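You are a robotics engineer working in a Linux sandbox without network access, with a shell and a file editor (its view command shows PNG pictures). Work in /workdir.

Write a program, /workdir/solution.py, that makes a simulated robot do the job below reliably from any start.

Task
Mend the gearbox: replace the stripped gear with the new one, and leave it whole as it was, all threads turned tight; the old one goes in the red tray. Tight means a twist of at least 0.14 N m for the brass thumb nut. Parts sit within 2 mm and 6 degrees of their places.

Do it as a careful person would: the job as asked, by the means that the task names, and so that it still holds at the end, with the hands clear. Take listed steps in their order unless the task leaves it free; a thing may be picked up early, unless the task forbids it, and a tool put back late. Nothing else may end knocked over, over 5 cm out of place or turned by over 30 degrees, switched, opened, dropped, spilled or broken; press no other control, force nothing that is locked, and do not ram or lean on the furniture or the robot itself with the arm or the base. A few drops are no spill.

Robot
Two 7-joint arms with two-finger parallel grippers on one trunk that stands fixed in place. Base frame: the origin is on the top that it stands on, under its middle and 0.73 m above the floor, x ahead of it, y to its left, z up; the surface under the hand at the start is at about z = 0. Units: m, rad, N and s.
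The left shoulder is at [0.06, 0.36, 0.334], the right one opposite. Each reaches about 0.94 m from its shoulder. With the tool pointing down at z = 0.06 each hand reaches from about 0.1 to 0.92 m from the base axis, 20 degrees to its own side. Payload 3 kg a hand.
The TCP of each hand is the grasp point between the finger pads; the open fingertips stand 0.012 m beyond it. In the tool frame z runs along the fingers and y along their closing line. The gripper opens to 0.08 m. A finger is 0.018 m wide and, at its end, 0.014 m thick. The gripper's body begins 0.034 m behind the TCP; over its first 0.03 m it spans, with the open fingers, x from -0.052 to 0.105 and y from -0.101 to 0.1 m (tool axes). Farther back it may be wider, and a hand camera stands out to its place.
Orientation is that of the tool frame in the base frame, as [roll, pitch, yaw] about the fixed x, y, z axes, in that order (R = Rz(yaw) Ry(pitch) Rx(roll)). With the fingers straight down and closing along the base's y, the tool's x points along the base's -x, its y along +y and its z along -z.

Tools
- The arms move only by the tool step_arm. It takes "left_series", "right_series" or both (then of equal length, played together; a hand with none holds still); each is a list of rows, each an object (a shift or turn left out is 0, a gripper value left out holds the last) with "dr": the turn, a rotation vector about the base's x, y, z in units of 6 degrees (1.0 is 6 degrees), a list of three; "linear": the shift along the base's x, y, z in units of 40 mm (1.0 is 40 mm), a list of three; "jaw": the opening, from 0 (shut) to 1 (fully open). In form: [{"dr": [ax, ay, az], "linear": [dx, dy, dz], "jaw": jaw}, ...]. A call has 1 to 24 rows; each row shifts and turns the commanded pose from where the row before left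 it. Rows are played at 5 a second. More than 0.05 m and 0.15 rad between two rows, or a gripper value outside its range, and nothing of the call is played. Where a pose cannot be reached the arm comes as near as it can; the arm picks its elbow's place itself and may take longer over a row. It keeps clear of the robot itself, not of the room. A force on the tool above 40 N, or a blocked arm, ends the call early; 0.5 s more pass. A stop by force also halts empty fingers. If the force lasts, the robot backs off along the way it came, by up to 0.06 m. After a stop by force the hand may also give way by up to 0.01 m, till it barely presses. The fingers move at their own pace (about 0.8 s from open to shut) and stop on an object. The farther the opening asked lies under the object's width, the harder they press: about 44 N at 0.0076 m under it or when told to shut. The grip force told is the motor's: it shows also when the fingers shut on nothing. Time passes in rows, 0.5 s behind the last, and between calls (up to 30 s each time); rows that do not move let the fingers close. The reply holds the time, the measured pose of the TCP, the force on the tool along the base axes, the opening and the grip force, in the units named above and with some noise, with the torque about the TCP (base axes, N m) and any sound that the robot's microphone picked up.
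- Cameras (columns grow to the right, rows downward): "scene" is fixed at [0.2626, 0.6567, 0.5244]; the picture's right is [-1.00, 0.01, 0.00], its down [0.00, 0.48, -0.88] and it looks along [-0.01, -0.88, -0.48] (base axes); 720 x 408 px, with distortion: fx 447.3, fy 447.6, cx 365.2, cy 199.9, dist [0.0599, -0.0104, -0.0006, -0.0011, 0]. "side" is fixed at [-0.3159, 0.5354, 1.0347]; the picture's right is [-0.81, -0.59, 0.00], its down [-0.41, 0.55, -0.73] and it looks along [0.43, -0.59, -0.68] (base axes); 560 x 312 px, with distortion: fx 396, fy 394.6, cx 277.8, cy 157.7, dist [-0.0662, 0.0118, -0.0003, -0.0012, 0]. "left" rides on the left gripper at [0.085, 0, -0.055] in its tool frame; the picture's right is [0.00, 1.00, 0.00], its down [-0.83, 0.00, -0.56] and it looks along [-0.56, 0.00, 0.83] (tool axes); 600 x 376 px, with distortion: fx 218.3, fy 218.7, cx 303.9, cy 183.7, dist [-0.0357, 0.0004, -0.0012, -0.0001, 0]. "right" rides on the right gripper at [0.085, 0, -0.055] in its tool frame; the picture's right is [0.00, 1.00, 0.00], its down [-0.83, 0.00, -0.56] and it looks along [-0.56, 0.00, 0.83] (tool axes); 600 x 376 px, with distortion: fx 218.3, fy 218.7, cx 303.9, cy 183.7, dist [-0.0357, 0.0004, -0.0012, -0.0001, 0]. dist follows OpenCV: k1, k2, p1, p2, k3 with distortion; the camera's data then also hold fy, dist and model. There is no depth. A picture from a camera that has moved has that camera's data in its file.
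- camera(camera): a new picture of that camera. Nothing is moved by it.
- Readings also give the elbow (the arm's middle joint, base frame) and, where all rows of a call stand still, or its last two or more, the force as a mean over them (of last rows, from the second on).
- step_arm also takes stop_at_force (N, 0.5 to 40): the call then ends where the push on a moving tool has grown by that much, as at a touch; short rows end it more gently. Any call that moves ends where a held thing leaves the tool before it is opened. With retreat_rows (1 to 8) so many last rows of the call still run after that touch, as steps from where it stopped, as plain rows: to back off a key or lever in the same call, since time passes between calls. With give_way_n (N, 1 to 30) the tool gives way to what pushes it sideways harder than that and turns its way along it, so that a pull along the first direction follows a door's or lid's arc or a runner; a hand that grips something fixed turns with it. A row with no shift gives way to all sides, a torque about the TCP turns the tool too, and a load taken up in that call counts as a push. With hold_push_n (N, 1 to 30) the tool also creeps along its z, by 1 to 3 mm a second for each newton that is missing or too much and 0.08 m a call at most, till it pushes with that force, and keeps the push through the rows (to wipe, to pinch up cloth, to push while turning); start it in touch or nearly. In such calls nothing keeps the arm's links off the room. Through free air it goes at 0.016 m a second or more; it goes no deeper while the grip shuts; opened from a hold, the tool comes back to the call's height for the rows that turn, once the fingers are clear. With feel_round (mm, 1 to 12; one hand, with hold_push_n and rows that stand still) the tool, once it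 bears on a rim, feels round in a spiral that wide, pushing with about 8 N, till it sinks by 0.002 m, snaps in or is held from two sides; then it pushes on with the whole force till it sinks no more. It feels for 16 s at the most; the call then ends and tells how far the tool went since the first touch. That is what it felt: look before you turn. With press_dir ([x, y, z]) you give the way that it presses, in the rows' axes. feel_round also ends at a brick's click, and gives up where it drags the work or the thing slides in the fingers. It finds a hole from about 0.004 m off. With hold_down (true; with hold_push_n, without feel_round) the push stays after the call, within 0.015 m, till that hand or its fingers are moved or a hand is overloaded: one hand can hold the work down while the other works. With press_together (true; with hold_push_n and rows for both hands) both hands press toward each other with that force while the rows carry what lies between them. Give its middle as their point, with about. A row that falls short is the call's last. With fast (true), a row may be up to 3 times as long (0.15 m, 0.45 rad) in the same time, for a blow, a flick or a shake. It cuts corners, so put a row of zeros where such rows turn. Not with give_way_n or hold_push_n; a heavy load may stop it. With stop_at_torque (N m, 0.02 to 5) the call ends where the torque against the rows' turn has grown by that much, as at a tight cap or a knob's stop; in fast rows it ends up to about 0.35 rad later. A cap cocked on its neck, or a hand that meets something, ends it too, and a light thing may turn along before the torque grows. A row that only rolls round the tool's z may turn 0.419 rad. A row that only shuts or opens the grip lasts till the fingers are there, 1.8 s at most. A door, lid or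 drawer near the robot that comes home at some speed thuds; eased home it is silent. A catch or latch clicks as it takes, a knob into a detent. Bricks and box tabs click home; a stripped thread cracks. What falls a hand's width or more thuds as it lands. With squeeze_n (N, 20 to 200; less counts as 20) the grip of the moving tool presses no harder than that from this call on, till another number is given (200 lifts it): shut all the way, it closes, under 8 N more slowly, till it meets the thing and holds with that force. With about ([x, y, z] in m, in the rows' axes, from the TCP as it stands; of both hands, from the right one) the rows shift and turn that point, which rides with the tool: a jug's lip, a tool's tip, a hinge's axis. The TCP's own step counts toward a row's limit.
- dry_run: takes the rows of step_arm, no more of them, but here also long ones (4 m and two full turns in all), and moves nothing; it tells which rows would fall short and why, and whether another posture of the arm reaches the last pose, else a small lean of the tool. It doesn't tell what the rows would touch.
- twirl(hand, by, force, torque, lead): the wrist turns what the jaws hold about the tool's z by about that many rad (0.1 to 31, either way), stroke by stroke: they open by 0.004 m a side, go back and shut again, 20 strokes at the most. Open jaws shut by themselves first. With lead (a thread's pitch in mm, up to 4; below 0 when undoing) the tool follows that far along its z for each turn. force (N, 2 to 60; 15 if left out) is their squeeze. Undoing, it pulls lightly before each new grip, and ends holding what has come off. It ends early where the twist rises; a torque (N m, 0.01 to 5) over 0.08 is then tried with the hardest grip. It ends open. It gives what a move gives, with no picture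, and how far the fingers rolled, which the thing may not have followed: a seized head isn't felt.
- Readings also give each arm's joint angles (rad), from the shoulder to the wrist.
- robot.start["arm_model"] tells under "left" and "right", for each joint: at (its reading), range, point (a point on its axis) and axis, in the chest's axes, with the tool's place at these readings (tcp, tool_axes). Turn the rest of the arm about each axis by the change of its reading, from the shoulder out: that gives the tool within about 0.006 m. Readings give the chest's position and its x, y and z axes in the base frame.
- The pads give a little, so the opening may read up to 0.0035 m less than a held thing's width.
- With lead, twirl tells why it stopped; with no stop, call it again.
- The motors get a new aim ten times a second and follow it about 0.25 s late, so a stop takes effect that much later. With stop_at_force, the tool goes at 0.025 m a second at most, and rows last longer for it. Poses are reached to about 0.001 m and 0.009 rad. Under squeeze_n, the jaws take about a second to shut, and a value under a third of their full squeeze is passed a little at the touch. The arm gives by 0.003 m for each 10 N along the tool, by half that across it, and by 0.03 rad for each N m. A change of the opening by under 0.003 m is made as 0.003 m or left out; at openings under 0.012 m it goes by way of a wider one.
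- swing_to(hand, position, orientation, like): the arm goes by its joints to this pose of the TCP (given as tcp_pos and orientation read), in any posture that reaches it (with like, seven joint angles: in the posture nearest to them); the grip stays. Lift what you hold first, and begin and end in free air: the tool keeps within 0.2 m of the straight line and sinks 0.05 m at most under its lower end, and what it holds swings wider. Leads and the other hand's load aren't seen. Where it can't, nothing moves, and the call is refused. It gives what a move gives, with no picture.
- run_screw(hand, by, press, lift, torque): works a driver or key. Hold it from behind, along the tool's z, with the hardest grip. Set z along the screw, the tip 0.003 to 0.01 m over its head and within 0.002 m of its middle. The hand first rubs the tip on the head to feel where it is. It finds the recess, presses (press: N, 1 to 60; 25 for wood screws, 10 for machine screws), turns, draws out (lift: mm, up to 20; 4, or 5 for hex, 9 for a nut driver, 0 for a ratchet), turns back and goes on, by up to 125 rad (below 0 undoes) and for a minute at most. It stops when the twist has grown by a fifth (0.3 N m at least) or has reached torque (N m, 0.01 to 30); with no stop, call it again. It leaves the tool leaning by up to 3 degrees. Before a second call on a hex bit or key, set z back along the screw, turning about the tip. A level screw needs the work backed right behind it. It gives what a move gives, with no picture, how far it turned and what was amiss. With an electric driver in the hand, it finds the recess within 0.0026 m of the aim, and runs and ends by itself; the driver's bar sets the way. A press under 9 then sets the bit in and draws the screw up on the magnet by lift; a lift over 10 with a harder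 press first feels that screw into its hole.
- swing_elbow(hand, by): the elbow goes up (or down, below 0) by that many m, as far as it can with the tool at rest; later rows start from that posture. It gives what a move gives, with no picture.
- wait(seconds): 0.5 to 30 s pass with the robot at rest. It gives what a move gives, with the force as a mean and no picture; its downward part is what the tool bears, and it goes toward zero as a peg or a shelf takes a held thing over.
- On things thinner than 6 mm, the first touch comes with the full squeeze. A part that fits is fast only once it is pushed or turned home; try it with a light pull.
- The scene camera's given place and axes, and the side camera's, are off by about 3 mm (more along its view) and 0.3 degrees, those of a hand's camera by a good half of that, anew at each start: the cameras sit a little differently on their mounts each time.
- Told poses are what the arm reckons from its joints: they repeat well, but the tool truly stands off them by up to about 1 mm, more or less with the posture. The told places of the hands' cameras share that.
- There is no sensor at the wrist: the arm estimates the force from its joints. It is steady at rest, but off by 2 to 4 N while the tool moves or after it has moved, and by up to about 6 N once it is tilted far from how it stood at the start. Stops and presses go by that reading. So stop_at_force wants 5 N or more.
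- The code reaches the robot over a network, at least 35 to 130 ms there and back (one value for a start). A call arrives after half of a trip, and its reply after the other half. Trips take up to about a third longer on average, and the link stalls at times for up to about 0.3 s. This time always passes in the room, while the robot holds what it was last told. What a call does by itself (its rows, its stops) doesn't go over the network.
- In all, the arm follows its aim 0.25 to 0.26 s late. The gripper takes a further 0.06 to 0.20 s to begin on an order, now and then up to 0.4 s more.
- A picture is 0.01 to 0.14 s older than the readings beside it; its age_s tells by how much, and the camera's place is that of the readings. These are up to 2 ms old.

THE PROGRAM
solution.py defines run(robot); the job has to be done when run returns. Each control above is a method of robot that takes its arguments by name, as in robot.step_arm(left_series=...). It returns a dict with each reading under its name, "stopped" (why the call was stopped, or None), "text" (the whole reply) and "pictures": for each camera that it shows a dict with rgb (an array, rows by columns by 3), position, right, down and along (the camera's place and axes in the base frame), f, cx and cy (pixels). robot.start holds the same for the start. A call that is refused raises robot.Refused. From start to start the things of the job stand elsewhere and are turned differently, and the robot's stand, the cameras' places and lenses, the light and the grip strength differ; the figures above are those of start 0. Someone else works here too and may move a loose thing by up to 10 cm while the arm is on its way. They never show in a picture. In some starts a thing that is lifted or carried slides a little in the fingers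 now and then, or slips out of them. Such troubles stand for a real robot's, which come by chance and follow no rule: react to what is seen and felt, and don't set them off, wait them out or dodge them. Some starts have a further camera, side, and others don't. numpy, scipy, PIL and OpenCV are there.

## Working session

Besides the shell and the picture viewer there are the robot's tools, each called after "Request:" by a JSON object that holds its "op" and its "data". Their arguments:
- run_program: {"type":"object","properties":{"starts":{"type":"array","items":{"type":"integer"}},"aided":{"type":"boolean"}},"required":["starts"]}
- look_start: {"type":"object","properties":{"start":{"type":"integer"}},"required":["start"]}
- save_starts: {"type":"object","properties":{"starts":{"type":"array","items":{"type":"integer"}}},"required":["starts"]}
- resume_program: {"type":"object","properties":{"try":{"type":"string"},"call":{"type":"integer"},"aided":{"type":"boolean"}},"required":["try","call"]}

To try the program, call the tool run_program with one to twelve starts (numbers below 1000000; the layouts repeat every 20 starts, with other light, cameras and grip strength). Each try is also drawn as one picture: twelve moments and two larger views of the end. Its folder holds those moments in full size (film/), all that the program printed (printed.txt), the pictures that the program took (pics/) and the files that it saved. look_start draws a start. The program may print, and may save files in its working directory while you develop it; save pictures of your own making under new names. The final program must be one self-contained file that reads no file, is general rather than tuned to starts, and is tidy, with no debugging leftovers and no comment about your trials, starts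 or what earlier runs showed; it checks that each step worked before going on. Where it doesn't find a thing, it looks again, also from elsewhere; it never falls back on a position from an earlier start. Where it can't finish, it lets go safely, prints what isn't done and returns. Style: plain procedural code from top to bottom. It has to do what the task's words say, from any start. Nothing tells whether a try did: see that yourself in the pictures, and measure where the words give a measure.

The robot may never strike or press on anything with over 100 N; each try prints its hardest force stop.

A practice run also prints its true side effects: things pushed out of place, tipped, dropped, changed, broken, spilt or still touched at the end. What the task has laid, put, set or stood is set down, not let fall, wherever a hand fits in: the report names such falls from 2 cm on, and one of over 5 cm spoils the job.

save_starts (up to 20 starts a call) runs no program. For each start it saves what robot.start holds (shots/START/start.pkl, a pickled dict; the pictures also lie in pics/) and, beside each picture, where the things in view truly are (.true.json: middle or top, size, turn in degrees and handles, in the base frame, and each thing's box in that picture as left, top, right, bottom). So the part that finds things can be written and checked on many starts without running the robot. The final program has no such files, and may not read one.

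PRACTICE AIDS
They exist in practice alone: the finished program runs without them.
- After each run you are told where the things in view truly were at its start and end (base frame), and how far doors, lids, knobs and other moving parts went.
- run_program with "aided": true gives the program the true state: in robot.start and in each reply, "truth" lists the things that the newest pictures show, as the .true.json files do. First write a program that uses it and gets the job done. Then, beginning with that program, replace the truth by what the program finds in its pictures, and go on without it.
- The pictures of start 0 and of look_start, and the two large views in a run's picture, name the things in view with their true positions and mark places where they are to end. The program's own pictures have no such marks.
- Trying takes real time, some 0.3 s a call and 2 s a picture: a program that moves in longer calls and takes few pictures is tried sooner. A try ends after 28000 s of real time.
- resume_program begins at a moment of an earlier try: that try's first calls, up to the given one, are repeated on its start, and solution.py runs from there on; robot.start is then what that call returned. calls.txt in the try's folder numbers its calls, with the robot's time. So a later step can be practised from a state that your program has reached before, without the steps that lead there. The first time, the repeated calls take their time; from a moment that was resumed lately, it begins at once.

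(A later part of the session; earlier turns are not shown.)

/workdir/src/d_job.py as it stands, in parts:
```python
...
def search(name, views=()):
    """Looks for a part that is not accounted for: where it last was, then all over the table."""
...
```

Request:
{"op": "run_program", "data": {"starts": [200,202,204,206,208,209,210,211,212,213], "aided": false}}

```text
start 200: the program ran to its end; ended at 774 s after 515 calls; force stops 0; side effects: none; picture: runs/036_start200/film.png
truly, at the start (base frame, m): gear middle [0.239, -0.315, 0.025], turned 171.0 degrees; gearbox lid middle [0.263, -0.114, 0.076], turned -90.0 degrees; brass thumb nut middle [0.309, -0.091, 0.076], turned -90.0 degrees; brass thumb nut middle [0.217, -0.143, 0.076], turned -90.0 degrees; swing knob middle [0.253, -0.103, 0.104], turned -90.0 degrees; scrap top [0.263, 0.152, 0.013], turned -90.0 degrees; gearbox leaflet middle [0.476, -0.083, 0.133], turned -90.0 degrees; yellow t-shirt middle [0.479, -0.503, 0.035], its own corners (two of the hem, then the upper outer ends) [[0.56, -0.508, 0.002], [0.484, -0.526, 0.001], [0.463, -0.405, 0.001], [0.54, -0.576, 0.003]], the middle of its top edge [0.387, -0.45, 0.002], 17% lying open; blue shorts middle [0.502, 0.283, 0.033], its own corners (two of the hem, then the upper outer ends) [[0.554, 0.274, 0.001], [0.549, 0.391, 0.001], [0.441, 0.405, 0.003], [0.414, 0.256, 0.003]], the middle of its top edge [0.486, 0.361, 0.001], 18% lying open; motor on its stand middle [0.26, -0.049, 0.061], turned -90.0 degrees; red tray middle [0.263, 0.152, 0.02], turned -90.0 degrees
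truly, at the end (base frame, m): gear middle [0.253, -0.104, 0.067], turned -119.0 degrees; gearbox lid middle [0.263, -0.115, 0.076], turned -90.0 degrees; brass thumb nut middle [0.309, -0.092, 0.076], turned 164.0 degrees; brass thumb nut middle [0.217, -0.144, 0.076], turned 154.0 degrees; swing knob middle [0.253, -0.104, 0.104], turned -90.0 degrees; stripped gear middle [0.267, 0.149, 0.029], turned 37.0 degrees; scrap top [0.263, 0.151, 0.013], turned -90.0 degrees
The gearbox is mended, and the old gear is in the red tray.

start 202: the program ran to its end; ended at 767 s after 512 calls; force stops 0; side effects: none; picture: runs/036_start202/film.png
truly, at the start (base frame, m): gear middle [0.225, -0.21, 0.025], turned 159.0 degrees; gearbox lid middle [0.263, -0.114, 0.076], turned -90.0 degrees; brass thumb nut middle [0.309, -0.091, 0.076], turned -90.0 degrees; brass thumb nut middle [0.217, -0.143, 0.076], turned -90.0 degrees; swing knob middle [0.253, -0.103, 0.104], turned -90.0 degrees; scrap top [0.263, 0.152, 0.013], turned -90.0 degrees; gearbox leaflet middle [0.521, -0.081, 0.133], turned -89.0 degrees; motor on its stand middle [0.26, -0.049, 0.061], turned -90.0 degrees; yellow t-shirt middle [0.479, -0.503, 0.035], its own corners (two of the hem, then the upper outer ends) [[0.56, -0.507, 0.002], [0.484, -0.526, 0.001], [0.463, -0.405, 0.001], [0.54, -0.576, 0.003]], the middle of its top edge [0.388, -0.45, 0.002], 17% lying open; blue shorts middle [0.502, 0.283, 0.033], its own corners (two of the hem, then the upper outer ends) [[0.554, 0.274, 0.001], [0.549, 0.391, 0.001], [0.441, 0.406, 0.003], [0.414, 0.256, 0.003]], the middle of its top edge [0.485, 0.361, 0.001], 18% lying open; red tray middle [0.263, 0.152, 0.02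], turned -90.0 degrees; repair board middle [0.263, -0.108, 0.005], turned -90.0 degrees
truly, at the end (base frame, m): gear middle [0.254, -0.103, 0.067], turned 141.0 degrees; gearbox lid middle [0.264, -0.114, 0.076], turned -90.0 degrees; brass thumb nut middle [0.31, -0.091, 0.076], turned 161.0 degrees; brass thumb nut middle [0.218, -0.143, 0.076], turned 128.0 degrees; swing knob middle [0.254, -0.103, 0.104], turned -90.0 degrees; stripped gear middle [0.267, 0.148, 0.029], turned 37.0 degrees; scrap top [0.264, 0.152, 0.013], turned -90.0 degrees
The gearbox is mended, and the old gear is in the red tray.

start 204: the program ran to its end; ended at 777 s after 524 calls; force stops 0; side effects: none; picture: runs/036_start204/film.png
truly, at the start (base frame, m): gear middle [0.198, -0.236, 0.025], turned 136.0 degrees; gearbox lid middle [0.263, -0.064, 0.076], turned -90.0 degrees; brass thumb nut middle [0.309, -0.041, 0.076], turned -90.0 degrees; brass thumb nut middle [0.217, -0.093, 0.076], turned -90.0 degrees; swing knob middle [0.253, -0.053, 0.104], turned -90.0 degrees; scrap top [0.263, 0.202, 0.013], turned -90.0 degrees; yellow t-shirt middle [0.479, -0.453, 0.035], its own corners (two of the hem, then the upper outer ends) [[0.56, -0.457, 0.002], [0.484, -0.476, 0.001], [0.463, -0.355, 0.001], [0.54, -0.526, 0.003]], the middle of its top edge [0.388, -0.4, 0.002], 17% lying open; gearbox leaflet middle [0.509, -0.065, 0.133], turned -92.0 degrees; blue shorts middle [0.502, 0.333, 0.033], its own corners (two of the hem, then the upper outer ends) [[0.554, 0.324, 0.001], [0.549, 0.441, 0.001], [0.441, 0.456, 0.003], [0.414, 0.306, 0.003]], the middle of its top edge [0.485, 0.411, 0.001], 18% lying open; motor on its stand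 middle [0.26, 0.001, 0.061], turned -90.0 degrees; repair board middle [0.263, -0.058, 0.005], turned -90.0 degrees; red tray middle [0.263, 0.202, 0.02], turned -90.0 degrees
truly, at the end (base frame, m): gear middle [0.253, -0.051, 0.067], turned -163.0 degrees; gearbox lid middle [0.262, -0.062, 0.076], turned -91.0 degrees; brass thumb nut middle [0.308, -0.04, 0.076], turned 172.0 degrees; brass thumb nut middle [0.216, -0.091, 0.076], turned 154.0 degrees; swing knob middle [0.252, -0.051, 0.104], turned -91.0 degrees; stripped gear middle [0.263, 0.197, 0.029], turned 33.0 degrees; scrap top [0.263, 0.203, 0.013], turned -90.0 degrees
Setback: the second nut is not where it was seen.
The gearbox is mended, and the old gear is in the red tray.

start 206: the program ran to its end; ended at 790 s after 508 calls; force stops 0; side effects: none; picture: runs/036_start206/film.png
truly, at the start (base frame, m): gear middle [0.298, -0.208, 0.025], turned -139.0 degrees; gearbox lid middle [0.263, 0.036, 0.076], turned -90.0 degrees; brass thumb nut middle [0.309, 0.059, 0.076], turned -90.0 degrees; brass thumb nut middle [0.217, 0.007, 0.076], turned -90.0 degrees; swing knob middle [0.253, 0.047, 0.104], turned -90.0 degrees; scrap top [0.263, 0.302, 0.013], turned -90.0 degrees; gearbox leaflet middle [0.517, 0.083, 0.133], turned -93.0 degrees; blue shorts middle [0.502, 0.433, 0.033], its own corners (two of the hem, then the upper outer ends) [[0.554, 0.424, 0.001], [0.549, 0.541, 0.001], [0.441, 0.555, 0.003], [0.414, 0.406, 0.003]], the middle of its top edge [0.486, 0.511, 0.001], 18% lying open; red tray middle [0.263, 0.302, 0.02], turned -90.0 degrees; motor on its stand middle [0.26, 0.101, 0.061], turned -90.0 degrees; yellow t-shirt middle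 [0.479, -0.353, 0.035], its own corners (two of the hem, then the upper outer ends) [[0.56, -0.358, 0.002], [0.484, -0.376, 0.001], [0.463, -0.255, 0.001], [0.54, -0.426, 0.003]], the middle of its top edge [0.387, -0.3, 0.002], 17% lying open
truly, at the end (base frame, m): gear middle [0.253, 0.042, 0.067], turned -81.0 degrees; gearbox lid middle [0.263, 0.031, 0.076], turned -90.0 degrees; brass thumb nut middle [0.309, 0.054, 0.076], turned 158.0 degrees; brass thumb nut middle [0.217, 0.002, 0.076], turned 166.0 degrees; swing knob middle [0.253, 0.042, 0.104], turned -89.0 degrees; stripped gear middle [0.259, 0.307, 0.029], turned 21.0 degrees; scrap top [0.263, 0.302, 0.013], turned -90.0 degrees
The gearbox is mended, and the old gear is in the red tray.

start 208: the program ran to its end; ended at 780 s after 502 calls; force stops 0; side effects: none; picture: runs/036_start208/film.png
truly, at the start (base frame, m): gear middle [0.311, -0.269, 0.025], turned -21.0 degrees; gearbox lid middle [0.263, -0.064, 0.076], turned -90.0 degrees; brass thumb nut middle [0.309, -0.041, 0.076], turned -90.0 degrees; brass thumb nut middle [0.217, -0.093, 0.076], turned -90.0 degrees; swing knob middle [0.253, -0.053, 0.104], turned -90.0 degrees; scrap top [0.263, 0.202, 0.013], turned -90.0 degrees; gearbox leaflet middle [0.502, -0.026, 0.133], turned -93.0 degrees; yellow t-shirt middle [0.479, -0.453, 0.035], its own corners (two of the hem, then the upper outer ends) [[0.56, -0.458, 0.002], [0.484, -0.476, 0.001], [0.463, -0.355, 0.001], [0.54, -0.526, 0.003]], the middle of its top edge [0.387, -0.4, 0.002], 17% lying open; blue shorts middle [0.502, 0.333, 0.033], its own corners (two of the hem, then the upper outer ends) [[0.554, 0.324, 0.001],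 [0.549, 0.441, 0.001], [0.441, 0.455, 0.003], [0.414, 0.306, 0.003]], the middle of its top edge [0.486, 0.411, 0.001], 18% lying open; motor on its stand middle [0.26, 0.001, 0.061], turned -90.0 degrees; red tray middle [0.263, 0.202, 0.02], turned -90.0 degrees; repair board middle [0.263, -0.058, 0.005], turned -90.0 degrees
truly, at the end (base frame, m): gear middle [0.252, -0.055, 0.067], turned -40.0 degrees; gearbox lid middle [0.262, -0.066, 0.076], turned -90.0 degrees; brass thumb nut middle [0.308, -0.043, 0.076], turned -9.0 degrees; brass thumb nut middle [0.216, -0.094, 0.076], turned -10.0 degrees; swing knob middle [0.252, -0.054, 0.104], turned -91.0 degrees; stripped gear middle [0.264, 0.198, 0.029], turned 35.0 degrees; scrap top [0.263, 0.201, 0.013], turned -90.0 degrees
The gearbox is mended, and the old gear is in the red tray.

start 209: the program ran to its end; ended at 766 s after 500 calls; force stops 0; side effects: none; picture: runs/036_start209/film.png
truly, at the start (base frame, m): gear middle [0.227, -0.273, 0.025], turned 123.0 degrees; gearbox lid middle [0.263, -0.064, 0.076], turned -90.0 degrees; brass thumb nut middle [0.309, -0.041, 0.076], turned -90.0 degrees; brass thumb nut middle [0.217, -0.093, 0.076], turned -90.0 degrees; swing knob middle [0.253, -0.053, 0.104], turned -90.0 degrees; scrap top [0.263, 0.202, 0.013], turned -90.0 degrees; yellow t-shirt middle [0.479, -0.453, 0.035], its own corners (two of the hem, then the upper outer ends) [[0.56, -0.458, 0.002], [0.484, -0.476, 0.001], [0.463, -0.355, 0.001], [0.54, -0.526, 0.003]], the middle of its top edge [0.387, -0.4, 0.002], 17% lying open; gearbox leaflet middle [0.503, -0.049, 0.133], turned -96.0 degrees; blue shorts middle [0.502, 0.333, 0.033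], its own corners (two of the hem, then the upper outer ends) [[0.554, 0.324, 0.001], [0.549, 0.441, 0.001], [0.441, 0.455, 0.003], [0.414, 0.306, 0.003]], the middle of its top edge [0.486, 0.411, 0.001], 18% lying open; motor on its stand middle [0.26, 0.001, 0.061], turned -90.0 degrees
truly, at the end (base frame, m): gear middle [0.252, -0.055, 0.067], turned -174.0 degrees; gearbox lid middle [0.262, -0.067, 0.076], turned -90.0 degrees; brass thumb nut middle [0.308, -0.043, 0.076], turned -66.0 degrees; brass thumb nut middle [0.216, -0.095, 0.076], turned 158.0 degrees; swing knob middle [0.252, -0.055, 0.104], turned -91.0 degrees; stripped gear middle [0.261, 0.201, 0.029], turned 37.0 degrees; scrap top [0.263, 0.2, 0.013], turned -90.0 degrees
The gearbox is mended, and the old gear is in the red tray.

start 210: the program ran to its end; ended at 779 s after 508 calls; force stops 0; side effects: none; picture: runs/036_start210/film.png
truly, at the start (base frame, m): gear middle [0.262, -0.225, 0.025], turned 142.0 degrees; gearbox lid middle [0.263, -0.064, 0.076], turned -90.0 degrees; brass thumb nut middle [0.309, -0.041, 0.076], turned -90.0 degrees; brass thumb nut middle [0.217, -0.093, 0.076], turned -90.0 degrees; swing knob middle [0.253, -0.053, 0.104], turned -90.0 degrees; scrap top [0.263, 0.202, 0.013], turned -90.0 degrees; gearbox leaflet middle [0.494, -0.054, 0.133], turned -95.0 degrees; yellow t-shirt middle [0.479, -0.453, 0.035], its own corners (two of the hem, then the upper outer ends) [[0.56, -0.458, 0.002], [0.484, -0.476, 0.001], [0.463, -0.355, 0.001], [0.54, -0.526, 0.003]], the middle of its top edge [0.387, -0.4, 0.002], 17% lying open; motor on its stand middle [0.26, 0.001, 0.061], turned -90.0 degrees; blue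 shorts middle [0.502, 0.333, 0.033], its own corners (two of the hem, then the upper outer ends) [[0.554, 0.324, 0.001], [0.549, 0.441, 0.001], [0.441, 0.455, 0.003], [0.414, 0.306, 0.003]], the middle of its top edge [0.486, 0.411, 0.001], 18% lying open; red tray middle [0.263, 0.202, 0.02], turned -90.0 degrees; repair board middle [0.263, -0.058, 0.005], turned -90.0 degrees
truly, at the end (base frame, m): gear middle [0.254, -0.054, 0.067], turned -163.0 degrees; gearbox lid middle [0.265, -0.065, 0.076], turned -90.0 degrees; brass thumb nut middle [0.31, -0.042, 0.076], turned -102.0 degrees; brass thumb nut middle [0.218, -0.094, 0.076], turned 156.0 degrees; swing knob middle [0.254, -0.054, 0.104], turned -90.0 degrees; stripped gear middle [0.262, 0.198, 0.029], turned 39.0 degrees; scrap top [0.264, 0.201, 0.013], turned -90.0 degrees
The gearbox is mended, and the old gear is in the red tray.

start 211: the program ran to its end; ended at 784 s after 505 calls; force stops 0; side effects: none; picture: runs/036_start211/film.png
truly, at the start (base frame, m): gear middle [0.324, -0.302, 0.025], turned -53.0 degrees; gearbox lid middle [0.263, -0.064, 0.076], turned -90.0 degrees; brass thumb nut middle [0.309, -0.041, 0.076], turned -90.0 degrees; brass thumb nut middle [0.217, -0.093, 0.076], turned -90.0 degrees; swing knob middle [0.253, -0.053, 0.104], turned -90.0 degrees; scrap top [0.263, 0.202, 0.013], turned -90.0 degrees; gearbox leaflet middle [0.488, -0.069, 0.133], turned -90.0 degrees; yellow t-shirt middle [0.479, -0.453, 0.035], its own corners (two of the hem, then the upper outer ends) [[0.56, -0.458, 0.002], [0.484, -0.476, 0.001], [0.463, -0.355, 0.001], [0.54, -0.526, 0.003]], the middle of its top edge [0.387, -0.4, 0.002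], 17% lying open; blue shorts middle [0.502, 0.333, 0.033], its own corners (two of the hem, then the upper outer ends) [[0.554, 0.324, 0.001], [0.549, 0.441, 0.001], [0.441, 0.455, 0.003], [0.414, 0.306, 0.003]], the middle of its top edge [0.486, 0.411, 0.001], 18% lying open; motor on its stand middle [0.26, 0.001, 0.061], turned -90.0 degrees; red tray middle [0.263, 0.202, 0.02], turned -90.0 degrees
truly, at the end (base frame, m): gear middle [0.254, -0.053, 0.067], turned -89.0 degrees; gearbox lid middle [0.264, -0.064, 0.076], turned -91.0 degrees; brass thumb nut middle [0.309, -0.041, 0.076], turned -99.0 degrees; brass thumb nut middle [0.217, -0.093, 0.076], turned 155.0 degrees; swing knob middle [0.253, -0.053, 0.104], turned -90.0 degrees; stripped gear middle [0.263, 0.196, 0.029], turned 32.0 degrees; scrap top [0.264, 0.202, 0.013], turned -90.0 degrees
The gearbox is mended, and the old gear is in the red tray.

start 212: the program ran to its end; ended at 839 s after 568 calls; force stops 0; side effects: none; picture: runs/036_start212/film.png
truly, at the start (base frame, m): gear middle [0.26, -0.207, 0.025], turned -97.0 degrees; gearbox lid middle [0.263, 0.036, 0.076], turned -90.0 degrees; brass thumb nut middle [0.309, 0.059, 0.076], turned -90.0 degrees; brass thumb nut middle [0.217, 0.007, 0.076], turned -90.0 degrees; swing knob middle [0.253, 0.047, 0.104], turned -90.0 degrees; scrap top [0.263, 0.302, 0.013], turned -90.0 degrees; blue shorts middle [0.502, 0.433, 0.033], its own corners (two of the hem, then the upper outer ends) [[0.554, 0.424, 0.001], [0.549, 0.541, 0.001], [0.441, 0.555, 0.003], [0.414, 0.406, 0.003]], the middle of its top edge [0.486, 0.511, 0.001], 18% lying open; gearbox leaflet middle [0.509, 0.014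, 0.133], turned -95.0 degrees; red tray middle [0.263, 0.302, 0.02], turned -90.0 degrees; motor on its stand middle [0.26, 0.101, 0.061], turned -90.0 degrees
truly, at the end (base frame, m): gear middle [0.253, 0.049, 0.067], turned -39.0 degrees; gearbox lid middle [0.263, 0.037, 0.076], turned -92.0 degrees; brass thumb nut middle [0.309, 0.06, 0.076], turned 133.0 degrees; brass thumb nut middle [0.216, 0.009, 0.076], turned 169.0 degrees; swing knob middle [0.253, 0.048, 0.104], turned -92.0 degrees; stripped gear middle [0.263, 0.306, 0.029], turned 41.0 degrees; scrap top [0.264, 0.303, 0.013], turned -90.0 degrees
Setback: the lid does not sit in its place.
The gearbox is mended, and the old gear is in the red tray.

start 213: the program ran to its end; ended at 734 s after 509 calls; force stops 0; side effects: none; picture: runs/036_start213/film.png
truly, at the start (base frame, m): gear middle [0.233, -0.178, 0.025], turned -141.0 degrees; gearbox lid middle [0.263, -0.064, 0.076], turned -90.0 degrees; brass thumb nut middle [0.309, -0.041, 0.076], turned -90.0 degrees; brass thumb nut middle [0.217, -0.093, 0.076], turned -90.0 degrees; swing knob middle [0.253, -0.053, 0.104], turned -90.0 degrees; scrap top [0.263, 0.202, 0.013], turned -90.0 degrees; gearbox leaflet middle [0.483, -0.121, 0.133], turned -92.0 degrees; blue shorts middle [0.502, 0.333, 0.033], its own corners (two of the hem, then the upper outer ends) [[0.554, 0.324, 0.001], [0.549, 0.441, 0.001], [0.441, 0.456, 0.003], [0.414, 0.306, 0.003]], the middle of its top edge [0.485, 0.411, 0.001], 18% lying open; yellow t-shirt middle [0.479, -0.453, 0.035], its own corners (two of the hem, then the upper outer ends) [[0.56, -0.457, 0.002], [0.484, -0.476, 0.001], [0.463, -0.355, 0.001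], [0.54, -0.526, 0.003]], the middle of its top edge [0.388, -0.4, 0.002], 17% lying open; red tray middle [0.263, 0.202, 0.02], turned -90.0 degrees; motor on its stand middle [0.26, 0.001, 0.061], turned -90.0 degrees; repair board middle [0.263, -0.058, 0.005], turned -90.0 degrees
truly, at the end (base frame, m): gear middle [0.254, -0.054, 0.067], turned -74.0 degrees; gearbox lid middle [0.263, -0.065, 0.076], turned -91.0 degrees; brass thumb nut middle [0.31, -0.042, 0.076], turned 172.0 degrees; brass thumb nut middle [0.218, -0.094, 0.076], turned 163.0 degrees; swing knob middle [0.254, -0.054, 0.104], turned -91.0 degrees; stripped gear middle [0.262, 0.215, 0.029], turned -67.0 degrees; scrap top [0.264, 0.202, 0.013], turned -90.0 degrees
The gearbox is mended, and the old gear is in the red tray.
```

```bash
cd /workdir && cp solution.py bak/solution_036.py && mkdir -p bak/src_036 && cp src/*.py bak/src_036/ && ls runs/036_start212 runs/036_start212/film && ls runs/036_start212/pics | wc -l && head -c 1500 runs/036_start212/calls.txt && for s in runs/036_start*; do echo "$s: $(tr '\n' '|' < $s/printed.txt | cut -c1-150)"; done
```

```text
runs/036_start212:
calls.txt
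film
film.png
pics
printed.txt
solution.py

runs/036_start212/film:
00_0s.png
01_36s.png
02_83s.png
03_107s.png
04_157s.png
05_201s.png
06_282s.png
07_351s.png
08_485s.png
09_603s.png
10_785s.png
11_839s.png
134
1 0.8 s step_arm
2 1.6 s step_arm
3 2.5 s swing_to
4 4.3 s swing_to
5 7.5 s step_arm
6 7.7 s camera
7 8.9 s step_arm
8 9.0 s camera
9 12.2 s step_arm
10 13.7 s step_arm
11 13.9 s camera
12 14.7 s step_arm
13 15.5 s step_arm
14 17.2 s swing_to
15 20.0 s step_arm
16 20.1 s camera
17 21.6 s step_arm
18 21.7 s camera
19 23.1 s step_arm
20 23.2 s camera
21 35.7 s step_arm
22 36.5 s step_arm
23 38.3 s swing_to
24 38.4 s dry_run
25 43.2 s step_arm
26 46.3 s step_arm
27 46.5 s camera
28 46.6 s dry_run
29 48.6 s step_arm
30 51.7 s step_arm
31 51.8 s camera
32 64.9 s step_arm
33 68.3 s step_arm
34 68.4 s camera
35 69.8 s step_arm
36 72.0 s step_arm
37 73.2 s step_arm
38 74.0 s step_arm
39 74.8 s step_arm
40 75.7 s step_arm
41 76.5 s step_arm
42 77.3 s step_arm
43 78.1 s step_arm
44 79.4 s step_arm
45 80.7 s dry_run
46 83.2 s step_arm
47 86.0 s step_arm
48 86.1 s camera
49 88.8 s step_arm
50 91.3 s step_arm
51 92.2 s step_arm
52 93.2 s step_arm
53 94.2 s step_arm
54 94.3 s camera
55 99.8 s step_arm
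56 101.8 s step_arm
57 103.0 s step_arm
58 103.1 s camera
59 104.4 s step_arm
60 106.6 s step_arm
61 107.8 s step_arm
62 110.8 s step_arm
63 114.3 s step_arm
64 115.1 s step_arm
65 115.9 s step_arm
66 116.7 s step_arm
67 117.8 s step_arm
68 120.8 s step_arm
69 124.2 s step_arm
70 125.0 s step_arm
71 126.3 s step_arm
72 129.4 s step_arm
73 132.8 s step_arm
74 133.6 s step_arm
75 134.4 s step_arm
76 135.7 s step_arm
77 138.7 s step_arm
78 142.6 s step_arm
79 143.4 s step_arm
80 144.2 s step_armruns/036_start200: The gearbox is mended, and the old gear is in the red tray.|
runs/036_start202: The gearbox is mended, and the old gear is in the red tray.|
runs/036_start204: Setback: the second nut is not where it was seen.|The gearbox is mended, and the old gear is in the red tray.|
runs/036_start206: The gearbox is mended, and the old gear is in the red tray.|
runs/036_start208: The gearbox is mended, and the old gear is in the red tray.|
runs/036_start209: The gearbox is mended, and the old gear is in the red tray.|
runs/036_start210: The gearbox is mended, and the old gear is in the red tray.|
runs/036_start211: The gearbox is mended, and the old gear is in the red tray.|
runs/036_start212: Setback: the lid does not sit in its place.|The gearbox is mended, and the old gear is in the red tray.|
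runs/036_start213: The gearbox is mended, and the old gear is in the red tray.|
```

View /workdir/runs/036_start212/film.png

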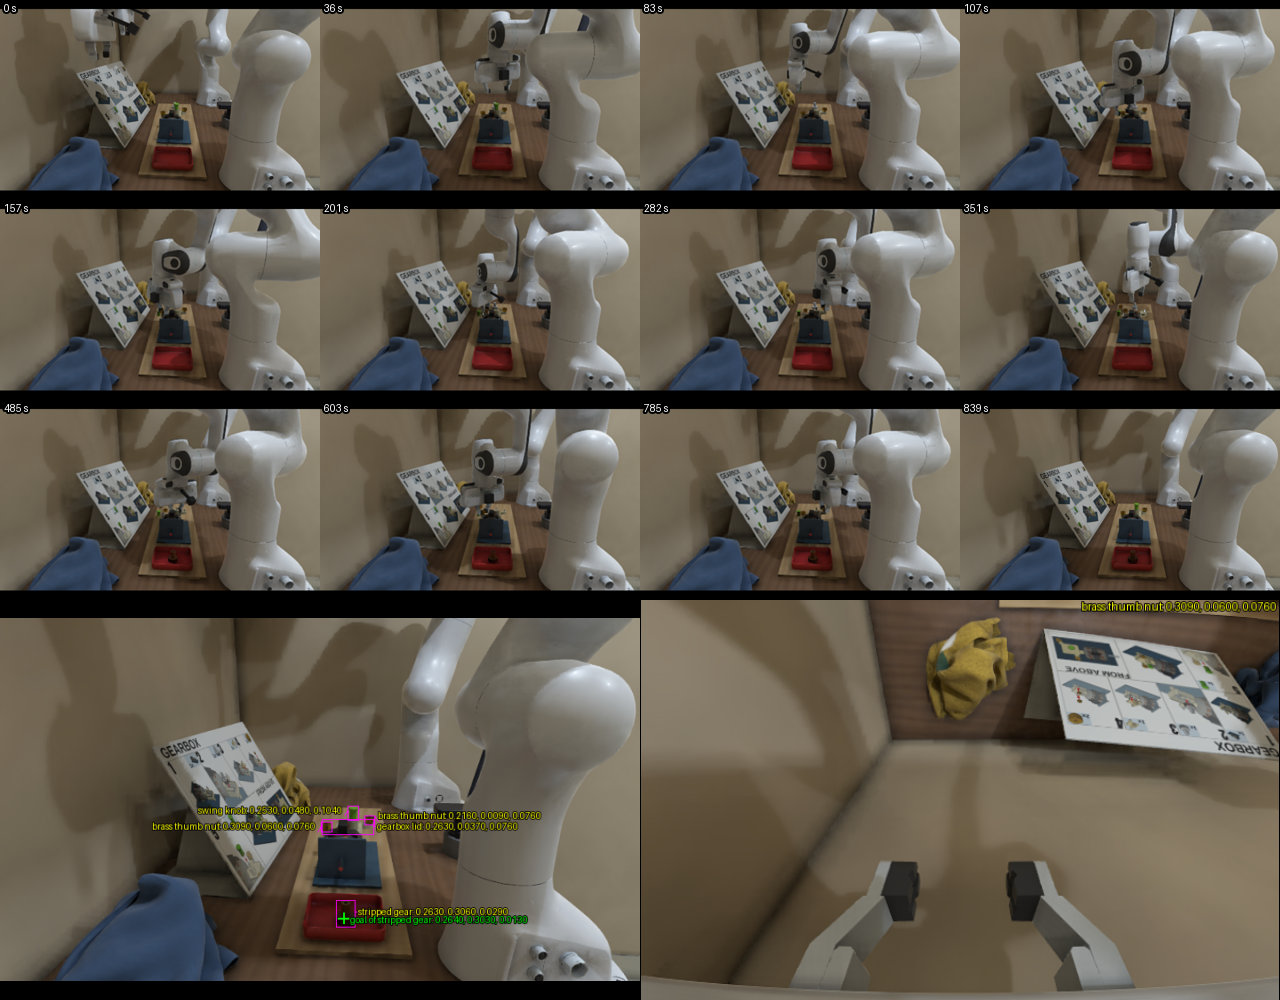

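```bash
cd /workdir && ls runs/036_start212/pics | grep png | sed -n 1,70p | tr '\n' ' '; echo; grep camera runs/036_start212/calls.txt | awk '{printf "%s:%s ", $1,$2}'; python3 - <<'EOF'
import cv2,glob,numpy as np
ims=[]
for d in sorted(glob.glob('/workdir/runs/036_start*')):
    f=sorted(glob.glob(d+'/pics/*_left.png'))[-1]
    im=cv2.imread(f)[90:300,180:420]; im=cv2.resize((255*(im/255.)**0.7).astype(np.uint8),None,fx=1.5,fy=1.5,interpolation=cv2.INTER_CUBIC)[::-1,::-1].copy()
    cv2.putText(im,d[-3:],(5,22),0,0.7,(0,255,255),2); ims.append(im)
ims+= [0*ims[0]]*2
cv2.imwrite('/tmp/a.png',np.vstack([np.hstack(ims[i:i+4]) for i in (0,4,8)]))
EOF
```

```text
000_left.png 000_right.png 000_scene.png 000_side.png 007_left.png 009_left.png 013_left.png 019_left.png 021_left.png 023_left.png 032_left.png 037_left.png 041_left.png 058_left.png 066_left.png 071_left.png 130_left.png 137_left.png 142_left.png 191_left.png 197_left.png 200_left.png 209_left.png 216_left.png 223_right.png 225_right.png 227_right.png 230_right.png 234_right.png 240_right.png 245_right.png 251_right.png 260_left.png 263_left.png 266_left.png 269_left.png 303_left.png 310_left.png 313_left.png 316_left.png 319_left.png 351_left.png 354_left.png 357_left.png 363_left.png 367_left.png 372_left.png 377_left.png 379_left.png 410_left.png 414_left.png 417_left.png 420_left.png 424_left.png 441_left.png 493_left.png 497_left.png 500_left.png 503_left.png 506_left.png 524_left.png 572_left.png 576_left.png 580_left.png 583_left.png 586_left.png 613_left.png 
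6:7.7 8:9.0 11:13.9 16:20.1 18:21.7 20:23.2 27:46.5 31:51.8 34:68.4 48:86.1 54:94.3 58:103.1 107:195.7 113:204.1 117:212.9 160:299.7 166:308.4 169:312.5 177:324.7 183:332.9 190:346.1 192:347.7 194:349.2 196:350.9 200:357.9 206:367.2 210:372.7 216:383.7 224:400.8 227:404.8 230:407.1 233:411.8 265:437.9 272:446.6 275:450.6 278:453.0 281:457.9 311:487.6 314:488.8 317:490.4 323:501.8 327:508.9 331:515.2 336:521.8 338:522.9 368:551.4 372:558.3 375:562.3 378:564.9 381:571.4 398:585.2 447:674.7 451:681.0 454:685.0 457:687.2 460:692.4 477:706.2 523:793.6 527:799.4 531:804.2 534:806.5 537:811.0 563:832.5 
```

View /tmp/a.png

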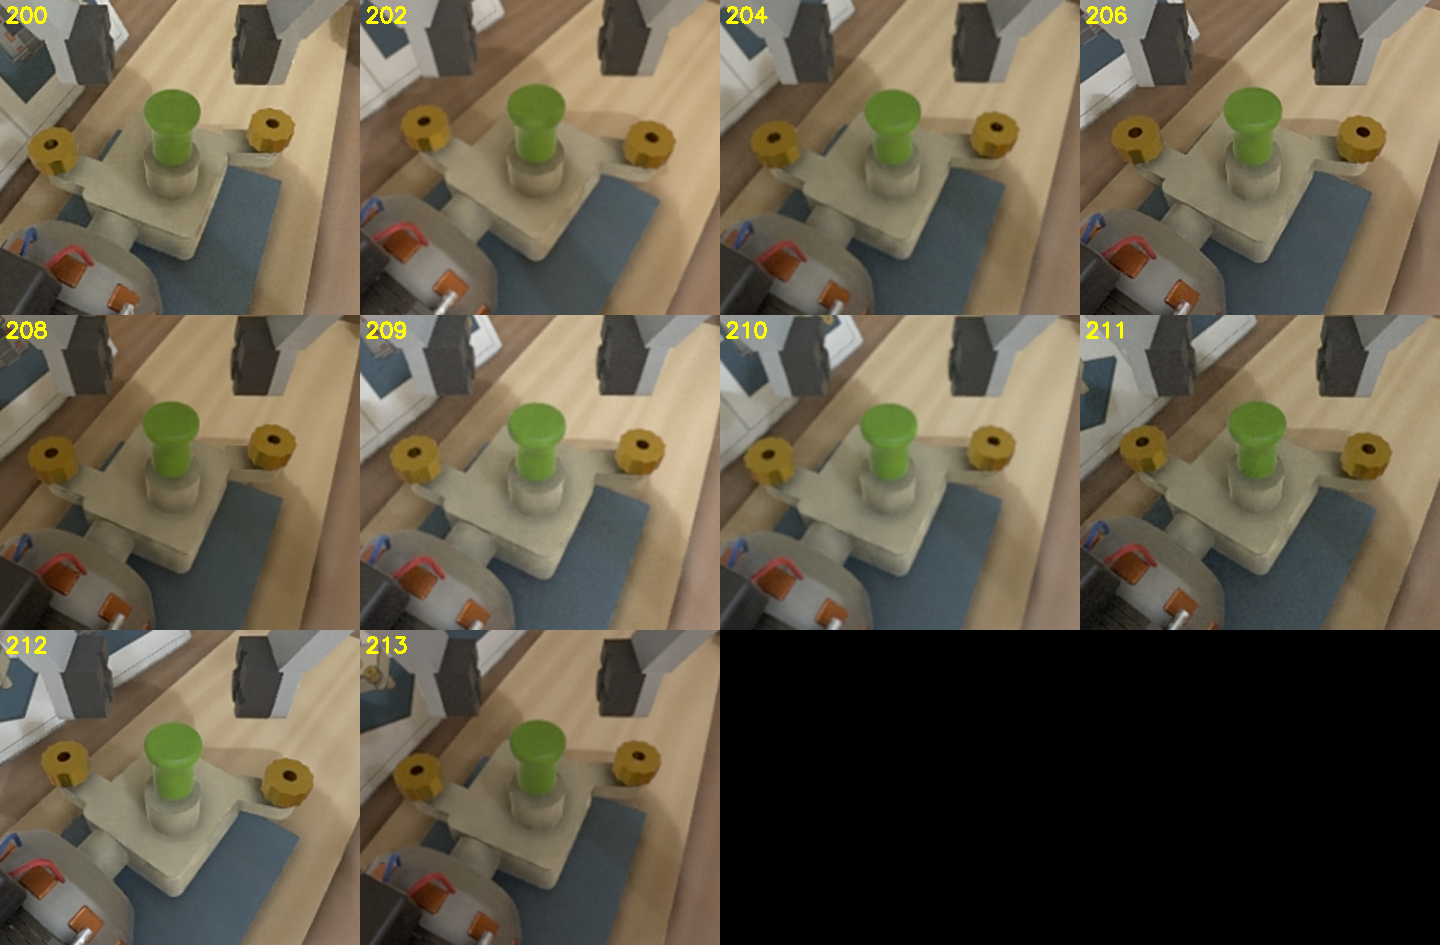

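```bash
cd /workdir && python3 - <<'EOF'
import cv2,glob,numpy as np
ims=[]
for n in (319,351,354,357,363,367,372,377,379,410,414,424):
    im=cv2.imread(f'/workdir/runs/036_start212/pics/{n}_left.png')[60:300,160:440]; im=cv2.resize((255*(im/255.)**0.7).astype(np.uint8),None,fx=1.4,fy=1.4,interpolation=cv2.INTER_CUBIC)[::-1,::-1].copy()
    cv2.putText(im,str(n),(5,22),0,0.7,(0,255,255),2); ims.append(im)
cv2.imwrite('/tmp/a.png',np.vstack([np.hstack(ims[i:i+4]) for i in (0,4,8)]))
EOF
cat runs/036_start212/pics/351_left.json | head -c 900
```

```text
{"position": [0.2032, 0.1168, 0.1757], "right": [0.8084, 0.5886, -0.0014], "down": [0.485, -0.6649, 0.568], "along": [0.3334, -0.4599, -0.823], "f": 218.3, "cx": 303.9, "cy": 183.7, "fy": 218.7, "dist": [-0.0357, 0.0004, -0.0012, -0.0001, 0], "model": "radial", "age_s": 0.036}
```

View /tmp/a.png

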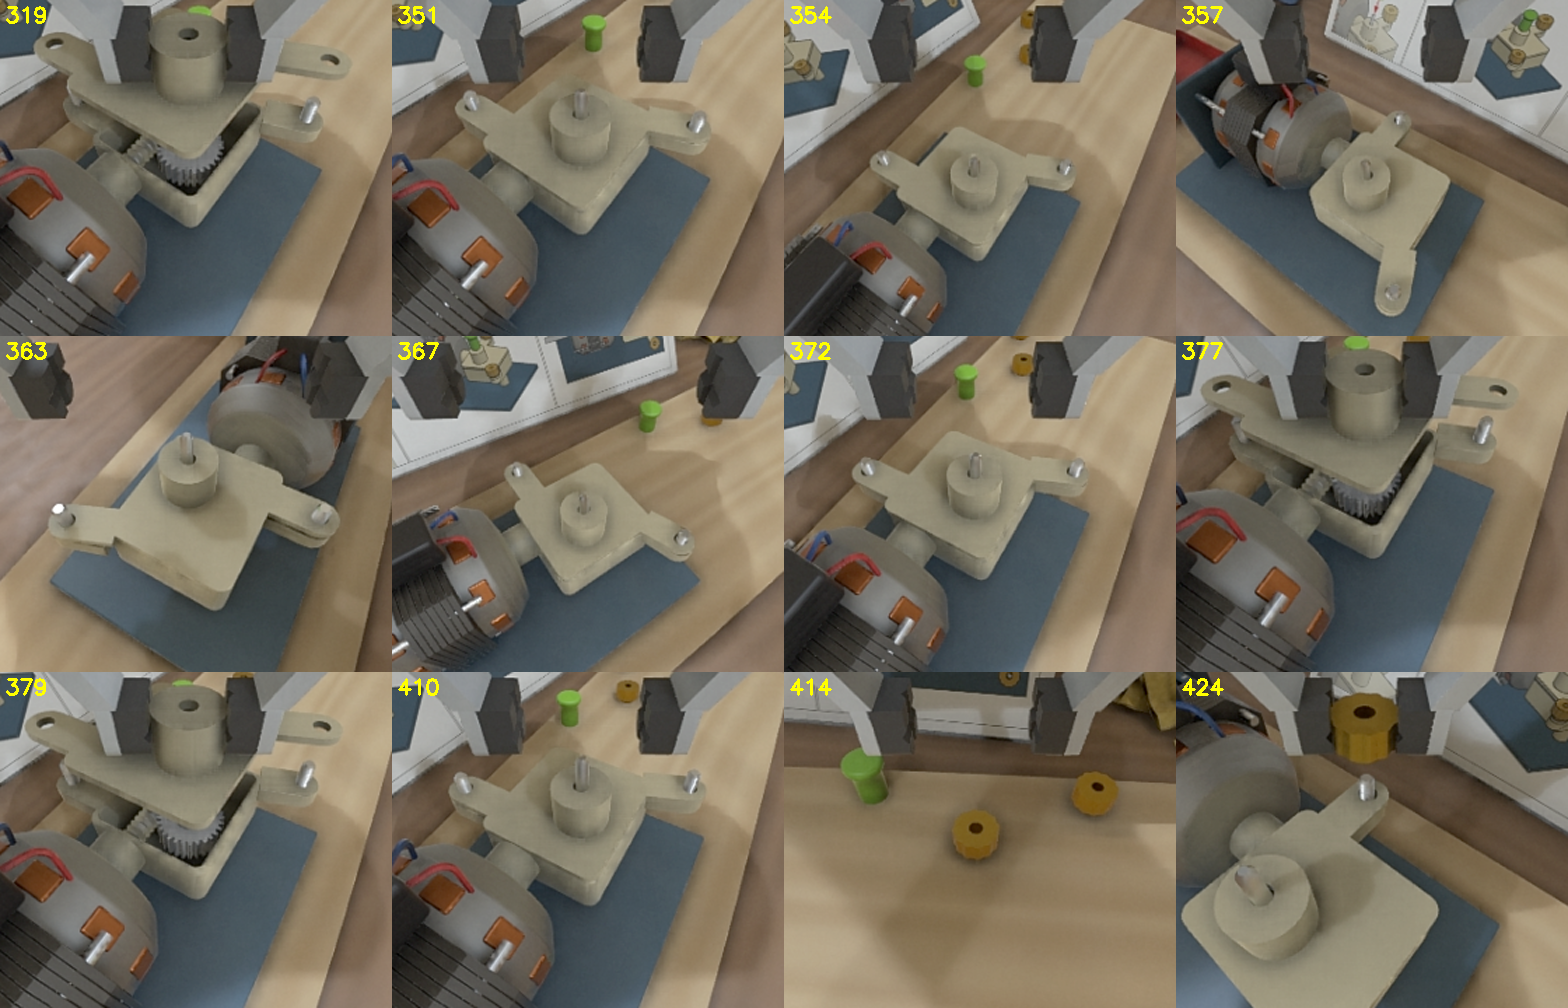

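```bash
cd /workdir && cmp solution.py runs/036_start200/solution.py && echo "same file as run 036"; diff <(sed -n '/^def tighten/,/^def screw_down/p' bak/src_034/d_job.py) <(sed -n '/^def tighten/,/^def screw_down/p' src/d_job.py) && echo "tighten unchanged since 034"; python3 - <<'EOF'
import glob,re
for d in sorted(glob.glob('/workdir/runs/034_start*')):
    L=open(d+'/printed.txt').read().split('\n'); out=[]
    for i,l in enumerate(L):
        if 'tighten -> True' in l:
            M=[float(m.group(1)) for x in L[i-6:i] if (m:=re.search(r' M (-?[\d.]+)',x))]
            out.append('%.2f'%(max(M[:-1][-4:])-M[-1]))
    print(d[-7:],out,'crack' if any('crack' in l for l in L) else '')
EOF
```

```text
same file as run 036
tighten unchanged since 034
start21 ['0.32', '0.35'] 
start22 ['0.29', '0.40'] 
start24 ['0.37', '0.26'] 
start26 ['0.35', '0.34'] 
start28 ['0.47', '0.43'] 
start29 ['0.17', '0.33'] 
start31 ['0.31', '0.36'] 
start33 ['0.49', '0.53'] 
```

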